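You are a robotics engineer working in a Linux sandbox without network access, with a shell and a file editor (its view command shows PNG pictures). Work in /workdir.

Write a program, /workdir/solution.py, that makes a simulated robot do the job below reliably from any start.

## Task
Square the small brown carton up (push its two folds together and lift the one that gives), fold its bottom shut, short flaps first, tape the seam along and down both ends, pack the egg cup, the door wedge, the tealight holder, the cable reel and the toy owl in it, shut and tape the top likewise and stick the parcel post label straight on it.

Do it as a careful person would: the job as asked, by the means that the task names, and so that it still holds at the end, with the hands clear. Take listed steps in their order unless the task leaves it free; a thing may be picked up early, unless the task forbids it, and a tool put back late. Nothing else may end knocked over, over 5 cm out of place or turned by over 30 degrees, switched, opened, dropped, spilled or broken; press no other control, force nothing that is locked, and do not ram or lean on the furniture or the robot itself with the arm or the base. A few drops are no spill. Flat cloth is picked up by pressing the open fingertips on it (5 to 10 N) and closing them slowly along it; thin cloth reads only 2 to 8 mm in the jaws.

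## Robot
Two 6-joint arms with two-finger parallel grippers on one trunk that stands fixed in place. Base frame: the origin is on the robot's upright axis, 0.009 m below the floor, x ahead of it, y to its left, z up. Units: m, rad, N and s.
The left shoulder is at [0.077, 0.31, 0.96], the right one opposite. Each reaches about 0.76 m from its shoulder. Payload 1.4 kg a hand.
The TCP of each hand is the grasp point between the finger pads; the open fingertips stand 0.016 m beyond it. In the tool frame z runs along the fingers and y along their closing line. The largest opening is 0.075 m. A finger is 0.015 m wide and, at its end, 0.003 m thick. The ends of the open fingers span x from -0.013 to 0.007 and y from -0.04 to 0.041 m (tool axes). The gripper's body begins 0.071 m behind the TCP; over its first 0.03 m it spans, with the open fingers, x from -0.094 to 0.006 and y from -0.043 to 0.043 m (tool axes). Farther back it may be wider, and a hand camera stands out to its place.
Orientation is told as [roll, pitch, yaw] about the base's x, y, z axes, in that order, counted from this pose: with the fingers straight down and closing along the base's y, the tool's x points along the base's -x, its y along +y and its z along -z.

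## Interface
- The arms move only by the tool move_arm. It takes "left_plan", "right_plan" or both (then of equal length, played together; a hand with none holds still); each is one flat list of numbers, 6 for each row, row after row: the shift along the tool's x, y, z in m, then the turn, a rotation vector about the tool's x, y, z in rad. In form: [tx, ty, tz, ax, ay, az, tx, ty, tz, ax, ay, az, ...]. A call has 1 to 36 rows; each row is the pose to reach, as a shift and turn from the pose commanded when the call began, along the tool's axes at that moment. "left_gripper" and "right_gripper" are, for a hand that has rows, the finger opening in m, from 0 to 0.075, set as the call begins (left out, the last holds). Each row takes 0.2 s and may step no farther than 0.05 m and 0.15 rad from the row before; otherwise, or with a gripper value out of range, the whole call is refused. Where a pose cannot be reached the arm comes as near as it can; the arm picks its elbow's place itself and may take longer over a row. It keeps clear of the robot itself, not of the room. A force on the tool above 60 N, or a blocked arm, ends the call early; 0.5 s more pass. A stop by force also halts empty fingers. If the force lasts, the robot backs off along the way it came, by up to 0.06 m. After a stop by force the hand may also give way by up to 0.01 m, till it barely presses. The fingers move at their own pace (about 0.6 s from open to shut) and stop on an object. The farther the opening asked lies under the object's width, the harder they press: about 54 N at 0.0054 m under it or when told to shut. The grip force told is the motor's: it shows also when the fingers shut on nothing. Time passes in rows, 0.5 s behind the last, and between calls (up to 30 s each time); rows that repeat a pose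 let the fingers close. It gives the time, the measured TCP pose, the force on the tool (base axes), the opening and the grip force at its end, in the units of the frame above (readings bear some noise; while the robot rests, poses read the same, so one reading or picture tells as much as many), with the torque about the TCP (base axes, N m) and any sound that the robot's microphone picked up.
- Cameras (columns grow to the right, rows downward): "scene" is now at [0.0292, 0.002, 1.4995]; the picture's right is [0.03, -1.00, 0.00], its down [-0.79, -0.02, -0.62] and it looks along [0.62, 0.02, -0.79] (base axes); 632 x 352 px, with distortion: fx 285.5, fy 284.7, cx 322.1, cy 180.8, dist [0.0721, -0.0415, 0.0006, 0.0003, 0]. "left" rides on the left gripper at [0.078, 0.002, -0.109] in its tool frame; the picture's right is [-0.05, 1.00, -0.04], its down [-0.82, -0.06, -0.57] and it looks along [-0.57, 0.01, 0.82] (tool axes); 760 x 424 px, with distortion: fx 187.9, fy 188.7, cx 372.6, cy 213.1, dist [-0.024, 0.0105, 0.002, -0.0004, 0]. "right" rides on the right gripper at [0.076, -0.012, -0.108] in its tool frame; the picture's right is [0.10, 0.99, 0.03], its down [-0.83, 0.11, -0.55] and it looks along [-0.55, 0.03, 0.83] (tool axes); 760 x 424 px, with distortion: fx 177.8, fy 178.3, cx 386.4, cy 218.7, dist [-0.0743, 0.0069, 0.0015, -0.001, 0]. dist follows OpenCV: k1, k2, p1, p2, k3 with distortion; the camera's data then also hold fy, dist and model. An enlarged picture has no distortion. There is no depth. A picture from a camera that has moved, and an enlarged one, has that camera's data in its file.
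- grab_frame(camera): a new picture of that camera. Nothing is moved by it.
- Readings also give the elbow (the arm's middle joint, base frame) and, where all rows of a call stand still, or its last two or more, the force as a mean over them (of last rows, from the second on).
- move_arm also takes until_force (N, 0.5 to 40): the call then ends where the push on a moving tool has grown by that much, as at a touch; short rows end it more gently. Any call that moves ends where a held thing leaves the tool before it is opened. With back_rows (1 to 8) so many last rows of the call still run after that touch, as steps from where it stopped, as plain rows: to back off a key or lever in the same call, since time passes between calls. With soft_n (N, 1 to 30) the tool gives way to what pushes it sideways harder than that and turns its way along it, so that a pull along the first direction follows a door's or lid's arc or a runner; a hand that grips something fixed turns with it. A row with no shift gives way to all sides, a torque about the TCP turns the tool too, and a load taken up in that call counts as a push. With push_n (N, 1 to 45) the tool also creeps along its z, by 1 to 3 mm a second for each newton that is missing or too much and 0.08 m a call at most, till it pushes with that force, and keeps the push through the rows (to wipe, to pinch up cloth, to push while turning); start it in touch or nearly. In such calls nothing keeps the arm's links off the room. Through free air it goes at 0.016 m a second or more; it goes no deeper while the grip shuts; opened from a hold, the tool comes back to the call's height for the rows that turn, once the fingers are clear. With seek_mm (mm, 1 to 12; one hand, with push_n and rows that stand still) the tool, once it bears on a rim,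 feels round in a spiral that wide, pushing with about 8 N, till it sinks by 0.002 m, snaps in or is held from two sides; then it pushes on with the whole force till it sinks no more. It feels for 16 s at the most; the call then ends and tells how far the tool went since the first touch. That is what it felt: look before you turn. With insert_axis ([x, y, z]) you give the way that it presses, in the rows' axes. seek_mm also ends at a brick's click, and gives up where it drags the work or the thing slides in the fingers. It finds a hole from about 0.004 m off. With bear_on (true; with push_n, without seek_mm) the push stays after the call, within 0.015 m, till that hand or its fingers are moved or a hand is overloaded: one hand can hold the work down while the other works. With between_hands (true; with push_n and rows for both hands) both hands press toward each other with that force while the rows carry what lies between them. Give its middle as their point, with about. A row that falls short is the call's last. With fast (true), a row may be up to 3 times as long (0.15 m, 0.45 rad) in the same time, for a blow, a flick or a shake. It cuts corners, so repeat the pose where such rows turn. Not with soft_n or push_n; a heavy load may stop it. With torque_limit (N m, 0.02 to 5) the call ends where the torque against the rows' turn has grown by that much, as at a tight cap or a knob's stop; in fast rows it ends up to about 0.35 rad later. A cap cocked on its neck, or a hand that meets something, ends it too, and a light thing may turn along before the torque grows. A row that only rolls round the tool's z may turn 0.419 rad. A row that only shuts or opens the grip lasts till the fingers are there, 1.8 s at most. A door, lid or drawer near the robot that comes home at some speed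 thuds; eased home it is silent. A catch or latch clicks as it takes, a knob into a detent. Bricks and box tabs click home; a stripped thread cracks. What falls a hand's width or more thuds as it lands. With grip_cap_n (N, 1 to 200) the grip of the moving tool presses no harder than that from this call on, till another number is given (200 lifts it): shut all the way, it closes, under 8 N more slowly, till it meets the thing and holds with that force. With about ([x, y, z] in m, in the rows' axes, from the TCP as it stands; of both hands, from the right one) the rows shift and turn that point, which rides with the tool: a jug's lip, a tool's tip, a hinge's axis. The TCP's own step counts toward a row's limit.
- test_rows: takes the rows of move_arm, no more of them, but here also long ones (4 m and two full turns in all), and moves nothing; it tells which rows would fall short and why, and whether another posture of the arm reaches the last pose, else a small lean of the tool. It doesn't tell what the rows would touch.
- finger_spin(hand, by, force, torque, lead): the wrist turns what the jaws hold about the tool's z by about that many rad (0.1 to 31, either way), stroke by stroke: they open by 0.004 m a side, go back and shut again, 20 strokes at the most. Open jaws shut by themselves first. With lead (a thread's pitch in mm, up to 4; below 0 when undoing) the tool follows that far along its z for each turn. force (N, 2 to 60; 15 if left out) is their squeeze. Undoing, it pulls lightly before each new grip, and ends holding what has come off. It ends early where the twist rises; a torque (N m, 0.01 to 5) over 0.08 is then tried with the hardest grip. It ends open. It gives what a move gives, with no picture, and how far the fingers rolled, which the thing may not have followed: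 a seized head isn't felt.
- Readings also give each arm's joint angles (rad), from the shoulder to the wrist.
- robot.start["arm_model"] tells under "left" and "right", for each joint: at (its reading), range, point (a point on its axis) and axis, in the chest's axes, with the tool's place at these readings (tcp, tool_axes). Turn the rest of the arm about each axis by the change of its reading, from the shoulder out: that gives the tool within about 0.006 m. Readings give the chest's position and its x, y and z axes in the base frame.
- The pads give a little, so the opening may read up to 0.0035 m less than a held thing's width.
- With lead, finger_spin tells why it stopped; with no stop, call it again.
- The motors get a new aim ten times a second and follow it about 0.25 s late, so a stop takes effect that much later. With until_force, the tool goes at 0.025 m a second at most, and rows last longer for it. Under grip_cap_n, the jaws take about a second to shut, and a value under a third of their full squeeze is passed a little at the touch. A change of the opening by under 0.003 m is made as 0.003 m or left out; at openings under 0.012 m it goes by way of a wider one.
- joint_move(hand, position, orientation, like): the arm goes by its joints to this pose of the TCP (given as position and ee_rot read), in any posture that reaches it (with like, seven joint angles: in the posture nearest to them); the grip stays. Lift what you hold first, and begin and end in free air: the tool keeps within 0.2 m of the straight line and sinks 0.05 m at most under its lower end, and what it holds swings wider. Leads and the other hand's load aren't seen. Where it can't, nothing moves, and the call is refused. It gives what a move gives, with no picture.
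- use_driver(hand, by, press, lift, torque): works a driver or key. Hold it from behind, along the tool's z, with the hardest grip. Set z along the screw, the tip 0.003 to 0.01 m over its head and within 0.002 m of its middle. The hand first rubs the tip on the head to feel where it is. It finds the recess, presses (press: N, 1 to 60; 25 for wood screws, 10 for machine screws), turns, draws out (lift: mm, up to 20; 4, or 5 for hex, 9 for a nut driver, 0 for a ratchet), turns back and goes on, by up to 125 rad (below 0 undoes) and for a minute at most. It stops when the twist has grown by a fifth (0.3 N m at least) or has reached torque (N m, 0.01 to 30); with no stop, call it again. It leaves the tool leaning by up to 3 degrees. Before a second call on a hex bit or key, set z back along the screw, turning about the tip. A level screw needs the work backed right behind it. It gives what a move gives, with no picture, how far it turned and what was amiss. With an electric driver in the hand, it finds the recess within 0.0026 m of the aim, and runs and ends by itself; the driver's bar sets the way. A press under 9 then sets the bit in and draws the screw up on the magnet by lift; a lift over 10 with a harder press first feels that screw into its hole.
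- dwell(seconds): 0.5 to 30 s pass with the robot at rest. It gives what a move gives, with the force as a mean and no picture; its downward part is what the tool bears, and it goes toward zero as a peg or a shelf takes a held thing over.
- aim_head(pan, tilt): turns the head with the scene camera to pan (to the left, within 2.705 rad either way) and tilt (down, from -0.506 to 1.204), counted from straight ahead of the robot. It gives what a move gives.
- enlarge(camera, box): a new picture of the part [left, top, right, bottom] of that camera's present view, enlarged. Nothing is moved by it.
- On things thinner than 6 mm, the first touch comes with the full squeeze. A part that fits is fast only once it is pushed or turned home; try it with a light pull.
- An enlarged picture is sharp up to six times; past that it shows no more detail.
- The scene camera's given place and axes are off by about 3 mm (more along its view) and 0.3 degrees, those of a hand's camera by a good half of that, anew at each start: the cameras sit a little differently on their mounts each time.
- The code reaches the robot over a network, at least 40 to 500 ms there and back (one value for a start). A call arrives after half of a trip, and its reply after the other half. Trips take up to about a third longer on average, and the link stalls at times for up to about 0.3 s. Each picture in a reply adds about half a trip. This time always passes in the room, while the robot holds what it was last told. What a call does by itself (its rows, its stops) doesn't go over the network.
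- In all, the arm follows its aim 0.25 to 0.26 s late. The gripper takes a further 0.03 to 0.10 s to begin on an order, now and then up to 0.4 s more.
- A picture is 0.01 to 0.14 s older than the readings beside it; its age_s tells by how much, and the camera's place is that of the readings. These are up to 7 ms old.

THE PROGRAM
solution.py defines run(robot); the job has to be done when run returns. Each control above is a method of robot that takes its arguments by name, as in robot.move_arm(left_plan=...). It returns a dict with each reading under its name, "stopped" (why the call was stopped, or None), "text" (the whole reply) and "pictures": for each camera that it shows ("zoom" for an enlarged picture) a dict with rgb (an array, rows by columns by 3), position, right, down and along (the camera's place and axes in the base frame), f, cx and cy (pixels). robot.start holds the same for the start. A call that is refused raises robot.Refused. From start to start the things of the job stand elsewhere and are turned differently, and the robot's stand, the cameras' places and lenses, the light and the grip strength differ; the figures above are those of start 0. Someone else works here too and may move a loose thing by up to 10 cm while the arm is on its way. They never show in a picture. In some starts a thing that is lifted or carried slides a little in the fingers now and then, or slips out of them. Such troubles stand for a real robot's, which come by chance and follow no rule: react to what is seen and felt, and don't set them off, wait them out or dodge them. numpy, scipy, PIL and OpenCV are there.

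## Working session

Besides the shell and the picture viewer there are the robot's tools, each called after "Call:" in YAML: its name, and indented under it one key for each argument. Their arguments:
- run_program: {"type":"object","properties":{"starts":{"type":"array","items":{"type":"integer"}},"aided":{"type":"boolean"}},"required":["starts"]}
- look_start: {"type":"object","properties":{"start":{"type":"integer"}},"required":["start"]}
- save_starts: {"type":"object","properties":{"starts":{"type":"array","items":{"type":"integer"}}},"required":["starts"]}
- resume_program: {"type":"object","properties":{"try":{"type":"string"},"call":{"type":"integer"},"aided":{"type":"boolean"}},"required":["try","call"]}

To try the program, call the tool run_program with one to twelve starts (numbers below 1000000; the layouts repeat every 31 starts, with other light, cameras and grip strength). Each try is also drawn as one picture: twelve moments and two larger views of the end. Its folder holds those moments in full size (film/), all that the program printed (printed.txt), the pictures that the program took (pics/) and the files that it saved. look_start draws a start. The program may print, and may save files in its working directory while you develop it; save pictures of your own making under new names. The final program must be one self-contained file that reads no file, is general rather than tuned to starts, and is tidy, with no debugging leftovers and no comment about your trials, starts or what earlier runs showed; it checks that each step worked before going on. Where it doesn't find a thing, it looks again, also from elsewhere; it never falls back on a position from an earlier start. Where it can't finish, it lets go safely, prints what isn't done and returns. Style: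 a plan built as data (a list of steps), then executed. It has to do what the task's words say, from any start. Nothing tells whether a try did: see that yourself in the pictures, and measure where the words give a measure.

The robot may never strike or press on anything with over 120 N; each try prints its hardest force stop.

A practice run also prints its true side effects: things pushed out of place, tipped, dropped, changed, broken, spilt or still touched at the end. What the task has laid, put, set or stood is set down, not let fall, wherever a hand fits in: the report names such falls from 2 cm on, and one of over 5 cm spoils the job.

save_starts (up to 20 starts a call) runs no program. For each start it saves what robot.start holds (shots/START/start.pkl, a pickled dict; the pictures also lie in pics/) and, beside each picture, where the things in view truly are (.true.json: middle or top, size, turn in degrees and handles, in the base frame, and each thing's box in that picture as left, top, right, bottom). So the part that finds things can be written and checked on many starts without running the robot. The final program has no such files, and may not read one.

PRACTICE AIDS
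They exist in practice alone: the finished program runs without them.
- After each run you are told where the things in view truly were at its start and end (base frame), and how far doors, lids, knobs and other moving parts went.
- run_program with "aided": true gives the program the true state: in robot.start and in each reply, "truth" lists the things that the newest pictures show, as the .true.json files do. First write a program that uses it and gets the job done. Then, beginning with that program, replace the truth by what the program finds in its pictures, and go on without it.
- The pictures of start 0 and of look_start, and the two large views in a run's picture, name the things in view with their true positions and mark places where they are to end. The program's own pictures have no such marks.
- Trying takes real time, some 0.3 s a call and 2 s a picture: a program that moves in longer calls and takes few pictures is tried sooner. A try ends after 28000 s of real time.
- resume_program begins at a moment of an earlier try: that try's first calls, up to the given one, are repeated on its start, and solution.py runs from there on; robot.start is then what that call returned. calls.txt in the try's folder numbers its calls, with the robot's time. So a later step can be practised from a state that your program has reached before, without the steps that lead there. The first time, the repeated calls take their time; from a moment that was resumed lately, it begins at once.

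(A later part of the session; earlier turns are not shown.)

```bash
cd /workdir && ls && wc -l src/*.py
```

```text
dry
exp
lg
mk
mont.py
old
pics
runs
shots
solution.py
src
start0
sub.py
tmp
zs
   207 src/bench.py
    34 src/carry.py
   108 src/dev.py
    51 src/fake.py
   305 src/find.py
   108 src/fold.py
   182 src/handle.py
     1 src/head.py
   244 src/kin.py
   106 src/label.py
    72 src/main.py
   127 src/pack.py
   263 src/rig.py
   198 src/see.py
   135 src/square.py
   130 src/tape.py
    78 src/tools.py
   138 src/touch.py
  2487 total
```

```bash
cd /workdir && A=lw ./lg 056_start3 170 | head -90
```

```text
runs/056_start3
===== find the things attempt 0 call 0 t 0.0 cpu 0
bias [1.5 0.9 10.5]
leaflet [0.798 -0.219 0.754 -165.0] 0.0042
gun [0.435 -0.442 0.783 -172.3] 0.0005
label [0.612 0.117 0.832 -172.3] 0.0004
item egg cup [0.378 0.334 0.779] 0.0004
item door wedge [0.344 0.178 0.774] 0.0007
item tealight holder [0.403 0.226 0.774] 0.0011
item cable reel [0.332 0.259 0.771] 0.0010
item toy owl [0.460 0.284 0.777] 0.0008
table [0.320 -0.789 0.754 -174.2] spots [0.37 -0.19] [0.37 -0.31]
===== calibrate the left hand attempt 0 call 14 t 5.6 cpu 2
carton [0.390 -0.141 0.761 ] yaw -95.0 corner 2.0 [0 0 0 0 0 0 0 0] share 0.89 cover 0.99 off [0 0 0]
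 true [-7 -75 4] -95.0 0 lw=2?
carton [0.390 -0.141 0.761 ] yaw -95.0 corner 2.0 [0 0 0 0 0 0 0 0] share 0.88 cover 0.99 off [0 0 0]
calib left [0.1 0.4 -1.1 5.7 0.2 -3 ] [17.8 1.4 5.1 0.9 -1.3 1 ] 0.68
===== calibrate the right hand attempt 0 call 37 t 57.8 cpu 3
carton [0.390 -0.141 0.760] yaw -95.0 corner 2.0 [0 0 0 0 0 0 0 0] share 0.88 cover 0.99 off [0 0 0]
 true [-7 -75 4] -95.0 0 lw=2?
carton [0.390 -0.141 0.761 ] yaw -95.0 corner 2.0 [0 0 0 0 0 0 0 0] share 0.90 cover 0.99 off [0 0 0]
calib right [-0.6 0.2 0 -1.3 1 1.9] [-2.2 2.2 12.2 2.3 0.2 -2.6] 0.72
===== lay the tape gun aside attempt 0 call 60 t 105.6 cpu 5
squaring [0.407 0.042 0.754 85.0] [0.440 0.040 0.754 | 180.0 0.0 90.0] 0.38
choose gun_place r [0.46, -0.56, -114.0] 0.00 
gun [0.435 -0.442 0.783 -172.4] 0.0005
choose move_gun r [15, 0, -1] 0.05 
gun [0.435 -0.442 0.783 -172.4] 0.0006
gun None 1.0000
gun [0.435 -0.442 0.783 -172.5] 0.0007
hover tape gun [0 0 0] 0.1
take right tape gun 0.022 0.023 [3 -2 5]
gun [0.458 -0.557 0.783 65.7] 0.0007
===== square the carton up attempt 0 call 77 t 135.3 cpu 7
choose slide l [0, 30] 0.00 
choose slide r [0, 30] 0.00 
carton [0.390 -0.141 0.761 ] yaw -95.0 corner 2.0 [0 0 0 0 0 0 0 0] share 0.90 cover 0.99 off [0 0 0]
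carton [0.392 -0.137 0.761] yaw -91.7 corner 2.0 [0 0 0 0 0 0 0 0] share 0.93 cover 0.99 off [-48 8 0]
 true [-3 -74 5] -92.0 0 lw=2
choose slide l [0, 25] 0.08 
choose slide r [0, 30] 0.00 
carton [0.392 -0.137 0.761] yaw -91.7 corner 2.0 [0 0 0 0 0 0 0 0] share 0.91 cover 0.99 off [0 0 0]
carton [0.408 -0.141 0.761] yaw -86.7 corner 2.0 [0 0 0 0 0 0 0 0] share 0.92 cover 1.00 off [-31 3 0]
 true [3 -75 5] -87.0 0 lw=2
choose square_up l [0, 35] 0.16 
choose square_up r [0, 35] 0.00 
choose square_up r [0] 0.00 
carton [0.408 -0.141 0.761] yaw -86.7 corner 2.0 [0 0 0 0 0 0 0 0] share 0.92 cover 1.00 off [0 0 0]
>> [([-3, 9, -3]), ([1, 10, 1])] [0.8 -7.8 -8.6] [-0.8 3.5 0.3] [0.402, -0.055, 0.747] -87.0 0 lw=2
>> [([-3, 6, -2]), ([-5, 13, 0])] [1.2 -14.5 -8.1] [-0.5 13.7 1.7] [0.4, -0.055, 0.747] -88.0 0 lw=10
>> [([-3, 8, -3]), ([-5, 2, -4])] [0.9 -9.1 -8.8] [-0.2 9 -0.5] [0.4, -0.055, 0.756] -88.0 5 lw=14
>> [([-2, 9, -2]), ([3, -4, -6])] [0.6 -5 -4.2] [-0.4 3.8 0.3] [0.402, -0.056, 0.748] -87.0 0 lw=52
>> [([-3, 9, -2]), ([0, 1, 0])] [0.5 -4.6 -4.3] [0.2 2.7 -0.7] [0.401, -0.057, 0.748] -88.0 1 lw=82
>> [([0, -2, -4]), ([-5, -15, -22])] [0.1 1.5 2.1] [-0.5 1.5 -3.9] [0.396, -0.089, 0.746] -88.0 0 lw=132
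>> [([0, -2, -4]), ([1, -5, 3])] [0.1 1.5 2.1] [-0.5 1.7 -8.6] [0.395, -0.041, 0.746] -86.0 0 lw=135
>> held [0.1 1.5 2.1] [-0.3 1.4 -8.2] [0.395, -0.041, 0.746] -86.0 0 lw=135
carton [0.399 -0.054 0.839] yaw -86.7 corner 92.9 [0 0 0 -5 1 0 1 2] share 0.29 cover 0.97 off [-5 10 6]
carton [0.399 -0.054 0.838] yaw -86.7 corner 92.9 [0 0 0 -4 1 0 1 2] share 0.32 cover 0.97 off [-5 10 6]
carton [0.453 -0.050 0.761] yaw -174.8 corner 2.0 [0 0 0 0 0 0 0 0] share 0.21 cover 0.90 off [49 14 -72]
carton [0.474 -0.049 0.800] yaw -176.6 corner 33.1 [-1 -2 11 0 -1 -2 0 -1] share 0.75 cover 0.85 off [70 14 -32]
carton [0.418 -0.060 0.824] yaw 2.6 corner 61.0 [-2 0 0 1 -5 0 2 0] share 0.30 cover 0.89 off [15 4 -9]
carton [0.399 -0.054 0.839 ] yaw -86.7 corner 92.9 [0 0 0 -4 1 0 1 2] share 0.32 cover 0.97 off [-5 10 6]
carton [0.399 -0.054 0.838] yaw -86.7 corner 93.0 [0 0 0 -4 1 0 1 2] share 0.31 cover 0.97 off [-5 10 5]
carton [0.453 -0.05 0.761] yaw -174.7 corner 2.0 [0 0 0 0 0 0 0 0] share 0.21 cover 0.90 off [49 14 -72]
carton [0.476 -0.051 0.799 ] yaw -176.6 corner 32.6 [-1 -2 4 0 -1 -2 2 0] share 0.74 cover 0.85 off [72 13 -34]
carton [0.421 -0.059 0.822] yaw 2.6 corner 58.8 [-2 0 0 1 -6 0 2 0] share 0.29 cover 0.89 off [17 5 -11]
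carton [0.398 -0.054 0.835 ] yaw -86.7 corner 92.9 [-1 1 1 -1 1 2 0 3] share 0.22 cover 0.98 off [-6 10 2]
carton [0.399 -0.054 0.835] yaw -86.6 corner 93.0 [-1 1 0 -2 1 2 0 3] share 0.22 cover 0.98 off [-5 10 2]
carton [0.453 -0.050 0.761] yaw -174.7 corner 2.0 [0 0 0 0 0 0 0 0] share 0.17 cover 0.92 off [49 14 -72]
carton [0.473 -0.049 0.803 ] yaw -176.7 corner 33.4 [-1 -3 12 0 -1 -2 1 -2] share 0.68 cover 0.80 off [69 14 -30]
carton [0.400 -0.063 0.831] yaw 2.9 corner 76.6 [-1 0 -5 0 -3 -2 -2 0] share 0.45 cover 0.90 off [-4 1 -2]
carton [0.399 -0.053 0.836 ] yaw -86.6 corner 92.4 [0 0 0 -2 1 -1 0 2] share 0.31 cover 0.98 off [-5 11 3]
carton [0.399 -0.053 0.836] yaw -86.6 corner 92.5 [0 0 0 -3 1 0 0 2] share 0.30 cover 0.98 off [-5 11 4]
carton [0.453 -0.050 0.761] yaw -174.7 corner 2.0 [0 0 0 0 0 0 0 0] share 0.21 cover 0.90 off [49 14 -72]
carton [0.474 -0.05 0.801 ] yaw -176.5 corner 32.9 [-1 -2 10 -1 -1 -2 0 0] share 0.74 cover 0.85 off [70 14 -32]
carton [0.414 -0.058 0.826] yaw 2.3 corner 64.7 [1 0 0 1 -6 0 9 0] share 0.24 cover 0.90 off [10 5 -7]
 true [3 -6 75] -87.0 0 lw=92?
XXXXX the carton is not square call 117
>> [-0.3 0.1 2.6] [-0.3 0.2 0.1] [0.396, -0.059, 0.746] -87.0 0 lw=92?
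carton [0.399 -0.063 0.831] yaw -176.9 corner 77.3 [0 -2 0 -6 -3 -3 0 -3] share 0.43 cover 0.90 off [-1 0 0]
carton [0.399 -0.063 0.831] yaw -176.9 corner 77.3 [0 -2 0 -6 -4 -3 0 -3] share 0.46 cover 0.90 off [0 0 0]
 true [2 -6 75] -87.0 0 lw=92?
===== square the carton up attempt 1 call 119 t 321.9 cpu 13
choose square_up l [0, 40] 1300.08 [1000 1000.1]
choose square_up r [-30, 35] 1101.09 [1000.1 6.5 0.1]
choose square_up r [0] 1300.04 [1000 1000]
XXXXX the left arm cannot reach there call 119
>> [-0.3 0.1 2.6] [-0.3 0.2 0.1] [0.396, -0.059, 0.746] -87.0 0 lw=92?
carton [0.399 -0.063 0.831] yaw -176.9 corner 77.4 [0 -2 0 -7 -3 -3 0 -3] share 0.46 cover 0.90 off [0 0 0]
carton [0.399 -0.063 0.831] yaw -176.9 corner 77.4 [0 -2 0 -7 -4 -3 0 -3] share 0.47 cover 0.90 off [0 0 0]
```

```bash
cd /workdir && cat src/see.py src/bench.py
```

```text
from rig import *  # LOCAL

# ---------------------------------------------------------------- the carton and how it is seen

LEFT_END, RIGHT_END, NEAR, FAR = range(4)


class Carton:
    """The carton about its middle: x along it, z through its open ends. Flaps: [lower, upper][-x, +x, -y, +y]."""
    LENGTH, WIDTH, HEIGHT, FLAP, BOARD = 0.22, 0.15, 0.101, 0.0757, 0.0035

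    def __init__(self, pose, corner=2 * DEG, flaps=None):
        self.pose, self.corner = pose, corner
        self.flaps = np.zeros((2, 4)) if flaps is None else np.array(flaps, float)

    def wall(self, side):
        """A wall's middle, with y pointing inward."""
        along = vec(self.LENGTH / 2, 0, 0)
        across = self.WIDTH / 2 * vec(-math.cos(self.corner), math.sin(self.corner), 0)
        middle, span = ((-along, -across), (along, across), (-across, along), (across, -along))[side]
        R = rot(UP, bearing(span))
        return self.pose * Pose(middle - self.BOARD / 2 * R[:, 1], R)

    def panels(self):
        """Each wall, followed by its lower flap and its upper flap."""
        boxes = []
        for side in range(4):
            wall = self.wall(side)
            span, rim = (self.WIDTH / 2, self.HEIGHT / 2 - self.BOARD) if side < 2 else (self.LENGTH / 2, self.HEIGHT / 2)
            boxes.append(Box(wall, (span, self.BOARD / 2, rim)))
            for end, angle in zip((-1, 1), self.flaps[:, side]):
                flap = wall * Pose(end * rim * UP, rot(AHEAD, -end * angle)) * Pose(end * self.FLAP / 2 * UP)
                boxes.append(Box(flap, (span - 0.003, self.BOARD / 2, self.FLAP / 2)))
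        return boxes

    def at(self, pose):
        return Carton(pose, self.corner, self.flaps)

    def folded(self, angles):
        """The same with some upper flaps at other angles, given in degrees for each side."""
        carton = self.at(self.pose)
        for side, angle in angles.items():
            carton.flaps[1, side] = angle * DEG
        return carton

    def resting(self, level):
        lowest = min(box.pose.p[2] - np.abs(box.pose.R[2]) @ box.half for box in self.panels())
        return self.at(self.pose.moved((level - lowest) * UP))

    def renamed(self):
        """The same standing carton, told with z up and x to the robot's right."""
        R, corner, flaps = self.pose.R, self.corner, self.flaps
        if R[2, 2] < -0.5:
            R, corner, flaps = R * [1, -1, -1], math.pi - corner, flaps[::-1, [0, 1, 3, 2]]
        if R[1, 0] > 0:
            R, flaps = R * [-1, -1, 1], flaps[:, [1, 0, 3, 2]]
        return Carton(Pose(self.pose.p, R), corner, flaps)

    def on_wall(self, side, force, height=0.0, along=0.0):
        """A point on a wall's outside, and a push on it."""
        wall = self.wall(side)
        return wall.at(along, -self.BOARD / 2, height), force * wall.R[:, 1]

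    def on_flap(self, side, force, radius=0.058, along=0.0):
        """A point on an upper flap's outside, and a push on it."""
        flap = self.panels()[3 * side + 2].pose
        return flap.at(along, -self.BOARD / 2, radius - self.FLAP / 2), force * flap.R[:, 1]

    def lid(self):
        """The middle of the shut upper end."""
        return Pose(self.pose.p + (self.HEIGHT + self.BOARD) / 2 * UP, rot(UP, bearing(self.pose.R[:, 0])))


def ray_depths(eye, rays, boxes):
    """How far along each ray it meets the first of these boxes."""
    nearest = np.full(len(rays), np.inf)
    for box in boxes:
        start, d = box.pose.local(eye), rays @ box.pose.R + 1e-12
        a, b = (-box.half - start) / d, (box.half - start) / d
        enter, leave = np.minimum(a, b).max(1), np.maximum(a, b).min(1)
        nearest = np.where((enter < leave) & (enter > 0), np.minimum(nearest, enter), nearest)
    return nearest


def hidden(view, points):
    """Which points the robot's arms hide in this picture."""
    middles, radii = view.arms
    d, m = points - view.pose.p, middles - view.pose.p
    along = unit(d) @ m.T
    return ((norm(m) ** 2 - along ** 2 < (radii + 0.004) ** 2) & (along > 0) & (along < norm(d)[:, None])
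            & (norm(m) > radii + 0.04)).any(1)


def sample(image, pixels):
    pixels = np.asarray(pixels, np.float32)
    flat = pixels.reshape(len(pixels), -1, 2)
    values = cv2.remap(image, flat[..., 0], flat[..., 1], cv2.INTER_LINEAR, borderMode=cv2.BORDER_REPLICATE)
    return values.reshape(pixels.shape[:-1] + image.shape[2:])


def table_colour(view, level):
    points = np.array([(x, y, level) for x in np.arange(0.36, 0.9, 0.015) for y in np.arange(-0.8, 0.4, 0.015)])
    points = points[view.shows(points) & ~hidden(view, points)]
    colours = sample(view.rgb, view.project(points)) + 1.0 if len(points) > 50 else view.rgb[::8, ::8].reshape(-1, 3) + 1.0
    paleness = colours.min(1) / colours.max(1)
    colours = colours[paleness >= min(0.75, np.percentile(paleness, 90))]
    tint = colours[:, 0] / colours[:, 2]
    return np.median(colours[np.abs(tint - np.sort(tint)[len(tint) // 3]) < 0.08], 0)


def warmth(view, level):
    """A picture that is bright on cardboard and about zero on the table and all that is grey."""
    if not hasattr(view, 'warm'):
        grey = table_colour(view, level)
        rgb = cv2.GaussianBlur(view.rgb.astype(np.float32), (0, 0), 0.7)
        view.warm = rgb[..., 0] - np.float32(grey[0] / grey[2]) * rgb[..., 2]
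    return view.warm


def outline(view, boxes, spacing=0.008):
    """Points of the boxes' silhouette: each one's box, its place on that box and the outward way in the picture."""
    owners, places, tangents, outward = [], [], [], []
    for k, box in enumerate(boxes):
        eye = box.pose.local(view.pose.p)
        for axis, si, sj in itertools.product((0, 2), (-1, 1), (-1, 1)):
            i, j = (axis + 1) % 3, (axis + 2) % 3
            if (si * eye[i] > box.half[i]) != (sj * eye[j] > box.half[j]):
                n = max(2, int(2 * box.half[axis] / spacing))
                edge = np.zeros((n, 3))
                edge[:, axis], edge[:, i], edge[:, j] = (np.arange(n) * 2 + 1) / n - 1, si, sj
                owners += [k] * n
                places.append(edge * box.half)
                tangents += [box.pose.R[:, axis]] * n
                outward += [si * box.pose.R[:, i] + sj * box.pose.R[:, j]] * n
    owners, places = np.array(owners), np.vstack(places)
    points = on_boxes(boxes, owners, places)
    pixels = view.project(points)
    normals = unit(view.project(points + 1e-4 * np.array(tangents)) - pixels) @ [[0, 1], [-1, 0]]
    normals *= np.sign(((view.project(points + 1e-4 * np.array(outward)) - pixels) * normals).sum(1))[:, None]
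    keep = view.shows(points) & ~hidden(view, points)
    for gap in (0.3, 2, 5):
        keep &= np.isinf(ray_depths(view.pose.p, view.rays(pixels + gap * normals), boxes))
    return owners[keep], places[keep], normals[keep]


def on_boxes(boxes, owners, places):
    R, p = np.array([b.pose.R for b in boxes]), np.array([b.pose.p for b in boxes])
    return np.einsum('nij,nj->ni', R[owners], places) + p[owners]


def match_outline(view, image, boxes, reach):
    """Seeks, within this many pixels of the silhouette, where the picture falls off to the background."""
    owners, places, normals = outline(view, boxes)
    if not len(owners):
        return owners, places, normals, normals, 0
    pixels = view.project(on_boxes(boxes, owners, places))
    half = int(np.clip(reach / 4, 2, 6))
    steps = np.arange(-int(reach) - half - 1, int(reach) + half + 2)
    profiles = sample(image, pixels[:, None] + steps[:, None] * normals[:, None])
    level = max(np.percentile(profiles[:, :half], 60), 8.0)
    profiles = np.clip(profiles / level, -0.15, 1.4)
    kernel = np.r_[np.ones(half), 0, -np.ones(half)].astype(np.float32) / half
    fall = cv2.filter2D(profiles, -1, kernel[None])[:, half:-half]
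    steps = steps[half:-half]
    best = (fall * (1 - 0.4 * (steps / reach) ** 2))[:, 1:-1].argmax(1) + 1
    a, b, c = (fall[np.arange(len(fall)), best + k] for k in (-1, 0, 1))
    shift = steps[best] + np.clip((c - a) / (2 * (b - np.minimum(a, c)) + 1e-6), -0.5, 0.5)
    good = (b > 0.3) & (b >= a) & (b >= c)
    return owners[good], places[good], normals[good], (pixels + shift[:, None] * normals)[good], len(good)


def misfit(view, boxes, match):
    owners, places, normals, pixels, _ = match
    return ((view.project(on_boxes(boxes, owners, places)) - pixels) * normals).sum(1)


def fit_outline(views, level, model, spreads, reaches):
    """Varies model(x), which gives boxes and may set the views' poses, till it fits the pictures' cardboard.

    Gives x and the share of the silhouette that fits. Reaches are in rad."""
    x = np.zeros(len(spreads))
    for reach in reaches:
        boxes = model(x * spreads)
        matches = [match_outline(v, warmth(v, level), boxes, max(3.0, reach * v.K[0, 0])) for v in views]

        def residuals(x):
            boxes = model(x * spreads)
            return np.concatenate([misfit(v, boxes, m) / v.K[0, 0] for v, m in zip(views, matches)]) / (reach / 6)

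        for _ in range(3):
            r = residuals(x)
            J = np.column_stack([(residuals(x + 1e-3 * e) - r) / 1e-3 for e in np.eye(len(x))])
            dx = np.zeros(len(x))
            for _ in range(4):
                w = 0.25 / (1 + (r + J @ dx) ** 2)
                dx = -np.linalg.solve(J.T @ (w[:, None] * J) + np.eye(len(x)), J.T @ (w * r) + x)
            x = x + dx
    return x * spreads, (np.abs(residuals(x)) < 2).sum() / max(1, sum(m[-1] for m in matches))
from touch import *  # LOCAL

# ---------------------------------------------------------------- what is known of the table


class Bench:
    """The table and the things on it, as the head's camera places them."""

    def __init__(self, rig):
        self.rig = rig
        self.items, self.load, self.taken = {}, dict.fromkeys(HANDS), {}
        self.wide = self.view = self.level = self.table = self.tray = self.spot = self.packing_spot = self.squaring_place = None
        self.carton = self.shapes = self.gun = self.gun_home = self.gun_rest = self.label = self.label_plan = None
        self.attempt = 0

    def view_of(self, point, half):
        """An enlarged picture from the head, this far (rad) to either side of a point."""
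        wide = self.wide
        reach = min(half * wide.K[0, 0], wide.w / 2 - 1) * vec(1, wide.h / wide.w)
        middle = np.clip(wide.project(point), reach, vec(wide.w, wide.h) - reach)
        self.view = self.rig.look('scene', [*middle - reach, *middle + reach])
        return self.view

    def overview(self):
        return self.view_of(self.wide.pose.at(0, 0, 1), 0.8)

    def hand_view(self, hand, points, side=UP, boxes=()):
        rig = self.rig
        rig.travel(hand, rig.arm[hand].forward(viewing_postures(rig, hand, points, side, boxes)[0]))
        return rig.look(hand)

    def seek(self, name, see, place, half, hand=None):
        """Looks where a thing should be, then all over the table with the arms aside, then through the free hands."""
        found = hand and see(self.rig.look(hand)) or see(self.view_of(place, half))
        if not found:
            self.rig.park()
            found = see(self.view_of(place, half)) or see(self.overview())
            found = found and (see(self.view_of(getattr(found, 'pose', found).p, half)) or found)
        for hand, y in zip(HANDS, (0.1, -0.45)):
            if not found and self.load[hand] is None:
                found = see(self.hand_view(hand, ring(0.2, 0) + vec(self.table.at(0.2, 0.65, 0)[0], y, self.level)))
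                self.rig.park(hand)
        if not found:
            raise Failed('the %s is not to be seen' % name)
        return found

    def find_table(self):
        """Turns the head till it sees the flat carton, whose size tells the table's height."""
        guess = self.rig.now['chest position'][2] - 0.22
        for pan in (-0.3, 0.1, -0.7):
            self.rig.call('aim_head', pan=pan, tilt=1.0)
            self.wide = self.rig.look('scene')
            view = self.overview()
            carton = search_carton(view, guess, card_votes(view, guess, [], 4), 4, flat_carton(0.5, 0, guess, -90 * DEG), range(-80, 90, 10))
            found = see_level(self.view_of(carton.pose.p, 0.42), carton, guess)
            if found:
                self.level, self.table = found[0], see_table(self.wide, found[0])
                self.rig.obstacles['table'] = [Box(self.table * Pose([0.4, 0.66, -0.3]), (0.41, 0.68, 0.3))]
                self.rig.obstacles['back'] = [Box(self.table * Pose([0.7, 1.0, 0]), (0.21, 0.35, 0.08))]
                return self.expect(found[1])
        raise Failed('the carton is not to be seen')

    def expect(self, carton, *others):
        """The carton should be like this from now on, though it may turn out like one of the others."""
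        self.carton = carton.renamed()
        self.shapes = [self.carton] + [other.renamed() for other in others]
        self.rig.obstacles['carton'] = carton.panels()

    def see_carton(self, view):
        others = [box for name in ('tape gun', 'leaflet', *ITEMS) for box in self.rig.obstacles.get(name, ())]
        return see_carton(view, self.level, others, self.shapes)

    def find_carton(self):
        self.expect(self.seek('carton', self.see_carton, self.carton.pose.p, 0.47))
        compare(self)  # DEV
        return self.carton

    def confirm_carton(self):
        """Makes sure that the carton was not moved while the arms were on their way."""
        pose, seen = self.carton.pose, self.see_carton(self.view_of(self.carton.pose.p, 0.47))
        if seen and (norm(seen.pose.p - pose.p) > 0.012 or seen.pose.angle_to(pose) > 7 * DEG):
            self.expect(seen)
            raise Failed('the carton has been moved')

    def floor(self, point):
        """The height that a loose thing stands at there; None where none can be."""
        if self.rig.obstacles['table'][0].distance(point) > 0.04 or self.gun and self.load['right'] != 'tape gun' and \
                min(box.distance(point) for box in gun_boxes(self.gun)) < 0.015:
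            return None
        return self.level + 0.004 * (self.tray is None or self.tray.distance(point) < 0.01)

    def find_item(self, name, hand=None):
        place = self.items[name].pose.p if name in self.items else self.table.at(0.2, 1.05, 0)
        item = self.seek(name, lambda view: see_item(view, self.level, name, self.floor), place, 0.3, hand)
        self.items[name], self.rig.obstacles[name] = item, [item]
        return item

    def find_gun(self, hand=None):
        place = self.gun.at(0.07, 0, 0) if self.gun else self.table.at(0.25, 0.3, 0)
        self.gun = self.seek('tape gun', lambda view: see_gun(view, self.level), place, 0.35, hand)
        self.rig.obstacles['tape gun'] = gun_boxes(self.gun)
        return self.gun

    def see_label(self, view=None):
        return see_label(view or self.view_of(self.label.p, 0.22), self.level, self.level + FEEDER_HEIGHT)

    def find_label(self):
        place = self.label.p if self.label else self.table.at(0.4, 0.8, FEEDER_HEIGHT)
        self.label = self.seek('label', self.see_label, place, 0.22)
        self.rig.obstacles['feeder'] = [Box(self.label * Pose([0.026, 0, -FEEDER_HEIGHT / 2]), (0.06, 0.06, FEEDER_HEIGHT / 2))]
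        return self.label

    def hold(self, hand, name, pose):
        """Notes that the hand has gripped a thing in this pose."""
        rig, self.load[hand], self.taken[hand] = self.rig, name, pose
        del rig.obstacles[name]
        if name in ITEMS:
            item = self.items[name]
            ends = item.pose.at(np.outer((-1, 1), (item.half[0] - item.half[1]) * AHEAD))
            rig.held[hand] = np.c_[pose.local(ends), np.full(2, item.half[1] + 0.003)]
        else:
            self.gun_home = self.gun_home or self.gun
            rig.held[hand] = np.c_[pose.local(self.gun.at(GUN_BALLS[:, :3])), GUN_BALLS[:, 3]]
            rig.payload[hand] = (GUN_WEIGHT, pose.local(self.gun.at(0.1, 0.01, 0)))

    def let_go(self, hand, pose=None):
        """Notes that the hand's load now stands where the hand has this pose or, with no pose, that it is lost."""
        rig, name = self.rig, self.load[hand]
        self.load[hand], rig.held[hand], rig.payload[hand] = None, None, (0.0, np.zeros(3))
        if pose and name in ITEMS:
            self.items[name] = Box(pose * self.taken[hand].inv() * self.items[name].pose, self.items[name].half)
            rig.obstacles[name] = [self.items[name]]
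        elif pose:
            self.gun = pose * self.taken[hand].inv() * self.gun
            rig.obstacles[name] = gun_boxes(self.gun)

    def has_lost(self, hand):
        return self.load[hand] not in (None, 'label') and self.rig.width(hand) < 0.01

    def confirm_load(self, hand):
        require(not self.has_lost(hand), 'the %s has slipped out of the hand' % self.load[hand])

    def free_spot(self, wish, radius, inset, ignore=(), shape=((0, 0, 0),)):
        """The place nearest to this one that leaves so much room round a shape and lies so far from the table's edge."""
        steps = np.arange(-0.25, 0.25, 0.005)
        spots = np.array([(wish[0] + x, wish[1] + y, self.level + 0.012) for x in steps for y in steps])
        room = np.min([box.distance(spots[:, None] + shape).min(1) for name, boxes in self.rig.obstacles.items()
                       if name not in ('table', *ignore) for box in boxes], 0)
        lack = np.maximum(radius - room, 0) + np.maximum(inset - self.table.local(spots)[:, 0], 0)
        return spots[(norm(spots[:, :2] - wish[:2]) + 4 * lack).argmin(), :2]


def survey(bench):
    rig = bench.rig
    for hand in HANDS:
        rig.jump(hand, PARK[hand])
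    bench.find_table()
    compare(bench, True)  # DEV
    rig.obstacles['leaflet'] = [see_leaflet(bench.wide, bench.level) or Box(bench.table * Pose([0.7, 0.5, 0]), (0.2, 0.3, 0.3))]
    bench.find_gun()
    bench.find_label()
    middle = np.mean([bench.find_item(name).pose.p for name in ITEMS], 0)
    bench.tray = see_tray(bench.view_of(middle, 0.3), bench.level, middle)
    rig.obstacles['tray'] = [bench.tray]
    bench.spot = bench.free_spot(vec(0.37, -0.19), 0.165, 0.105, ('carton', 'tape gun'))
    bench.packing_spot = bench.free_spot(vec(0.37, bench.spot[1] - 0.12), 0.15, 0.095, ('carton', 'tape gun'))
    log('table', bench.table, 'spots', bench.spot, bench.packing_spot)  # DEV


def fit_arm(hand, views, carton, level):
    """The joint offsets, shift and camera mount with which all these pictures show the carton where it is."""
    arm, boxes = Arm(hand), carton.panels()

    def model(x):
        arm.shift = x[6:9]
        for view in views:
            view.pose = arm.forward(view.q + x[:6]) * Pose(x[9:12], rotv(x[12:])) * view.mount
            view.arms = arm.balls(view.q + x[:6], view.opening)
        return boxes

    spreads = vec(.008, .01, .012, .04, .025, .04, .012, .008, .01, .002, .002, .002, .003, .003, .003)
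    return fit_outline(views, level, model, spreads, (0.2, 0.14, 0.08, 0.05, 0.03, 0.02, 0.015))


def calibrate(bench, hand):
    """Learns where the hand truly is, by looking at the flat carton in postures as unlike as can be."""
    rig, carton = bench.rig, bench.find_carton()
    rim = carton.pose.at([(u, 0, v) for u in np.linspace(-.185, .185, 7) for v in (-.125, .125)] +
                         [(u, 0, v) for u in (-.185, .185) for v in (-.09, -.03, .03, .09)])
    rig.obstacles['carton'] = [Box(bench.table * Pose([0.4, 0.66, 0]), (0.45, 0.7, 0.08))]
    postures, picked, views = viewing_postures(rig, hand, rim)[:100], [0], []
    while len(picked) < 6:
        picked.append(norm((postures[:, None] - postures[picked]) * [2, 2, 2, 1, 1, .7]).min(1).argmax())
    for q in sorted(postures[picked], key=lambda q: q[5]):
        rig.travel(hand, rig.arm[hand].forward(q))
        rig.wait(0.5)
        views.append(rig.look(hand))
        views[-1].q, views[-1].opening = rig.read_joints(hand), rig.width(hand)
    rig.park(hand)
    bench.expect(carton)
    bench.confirm_carton()
    x, share = fit_arm(hand, views, carton, bench.level)
    log('calib', hand, np.round(x[:6] / DEG, 1), np.round(x[6:12] * 1000, 1), '%.2f' % share)  # DEV
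    require(share > 0.6 - 0.04 * bench.attempt, 'the %s hand does not find the carton where the head saw it' % hand)
    rig.offset[hand], rig.arm[hand].shift, rig.lens[hand] = x[:6], x[6:9], Pose(x[9:12], rotv(x[12:]))
    rig.aim[hand] = Aim(rig.pose(hand))
    rig.travel(hand, PARK[hand])
```

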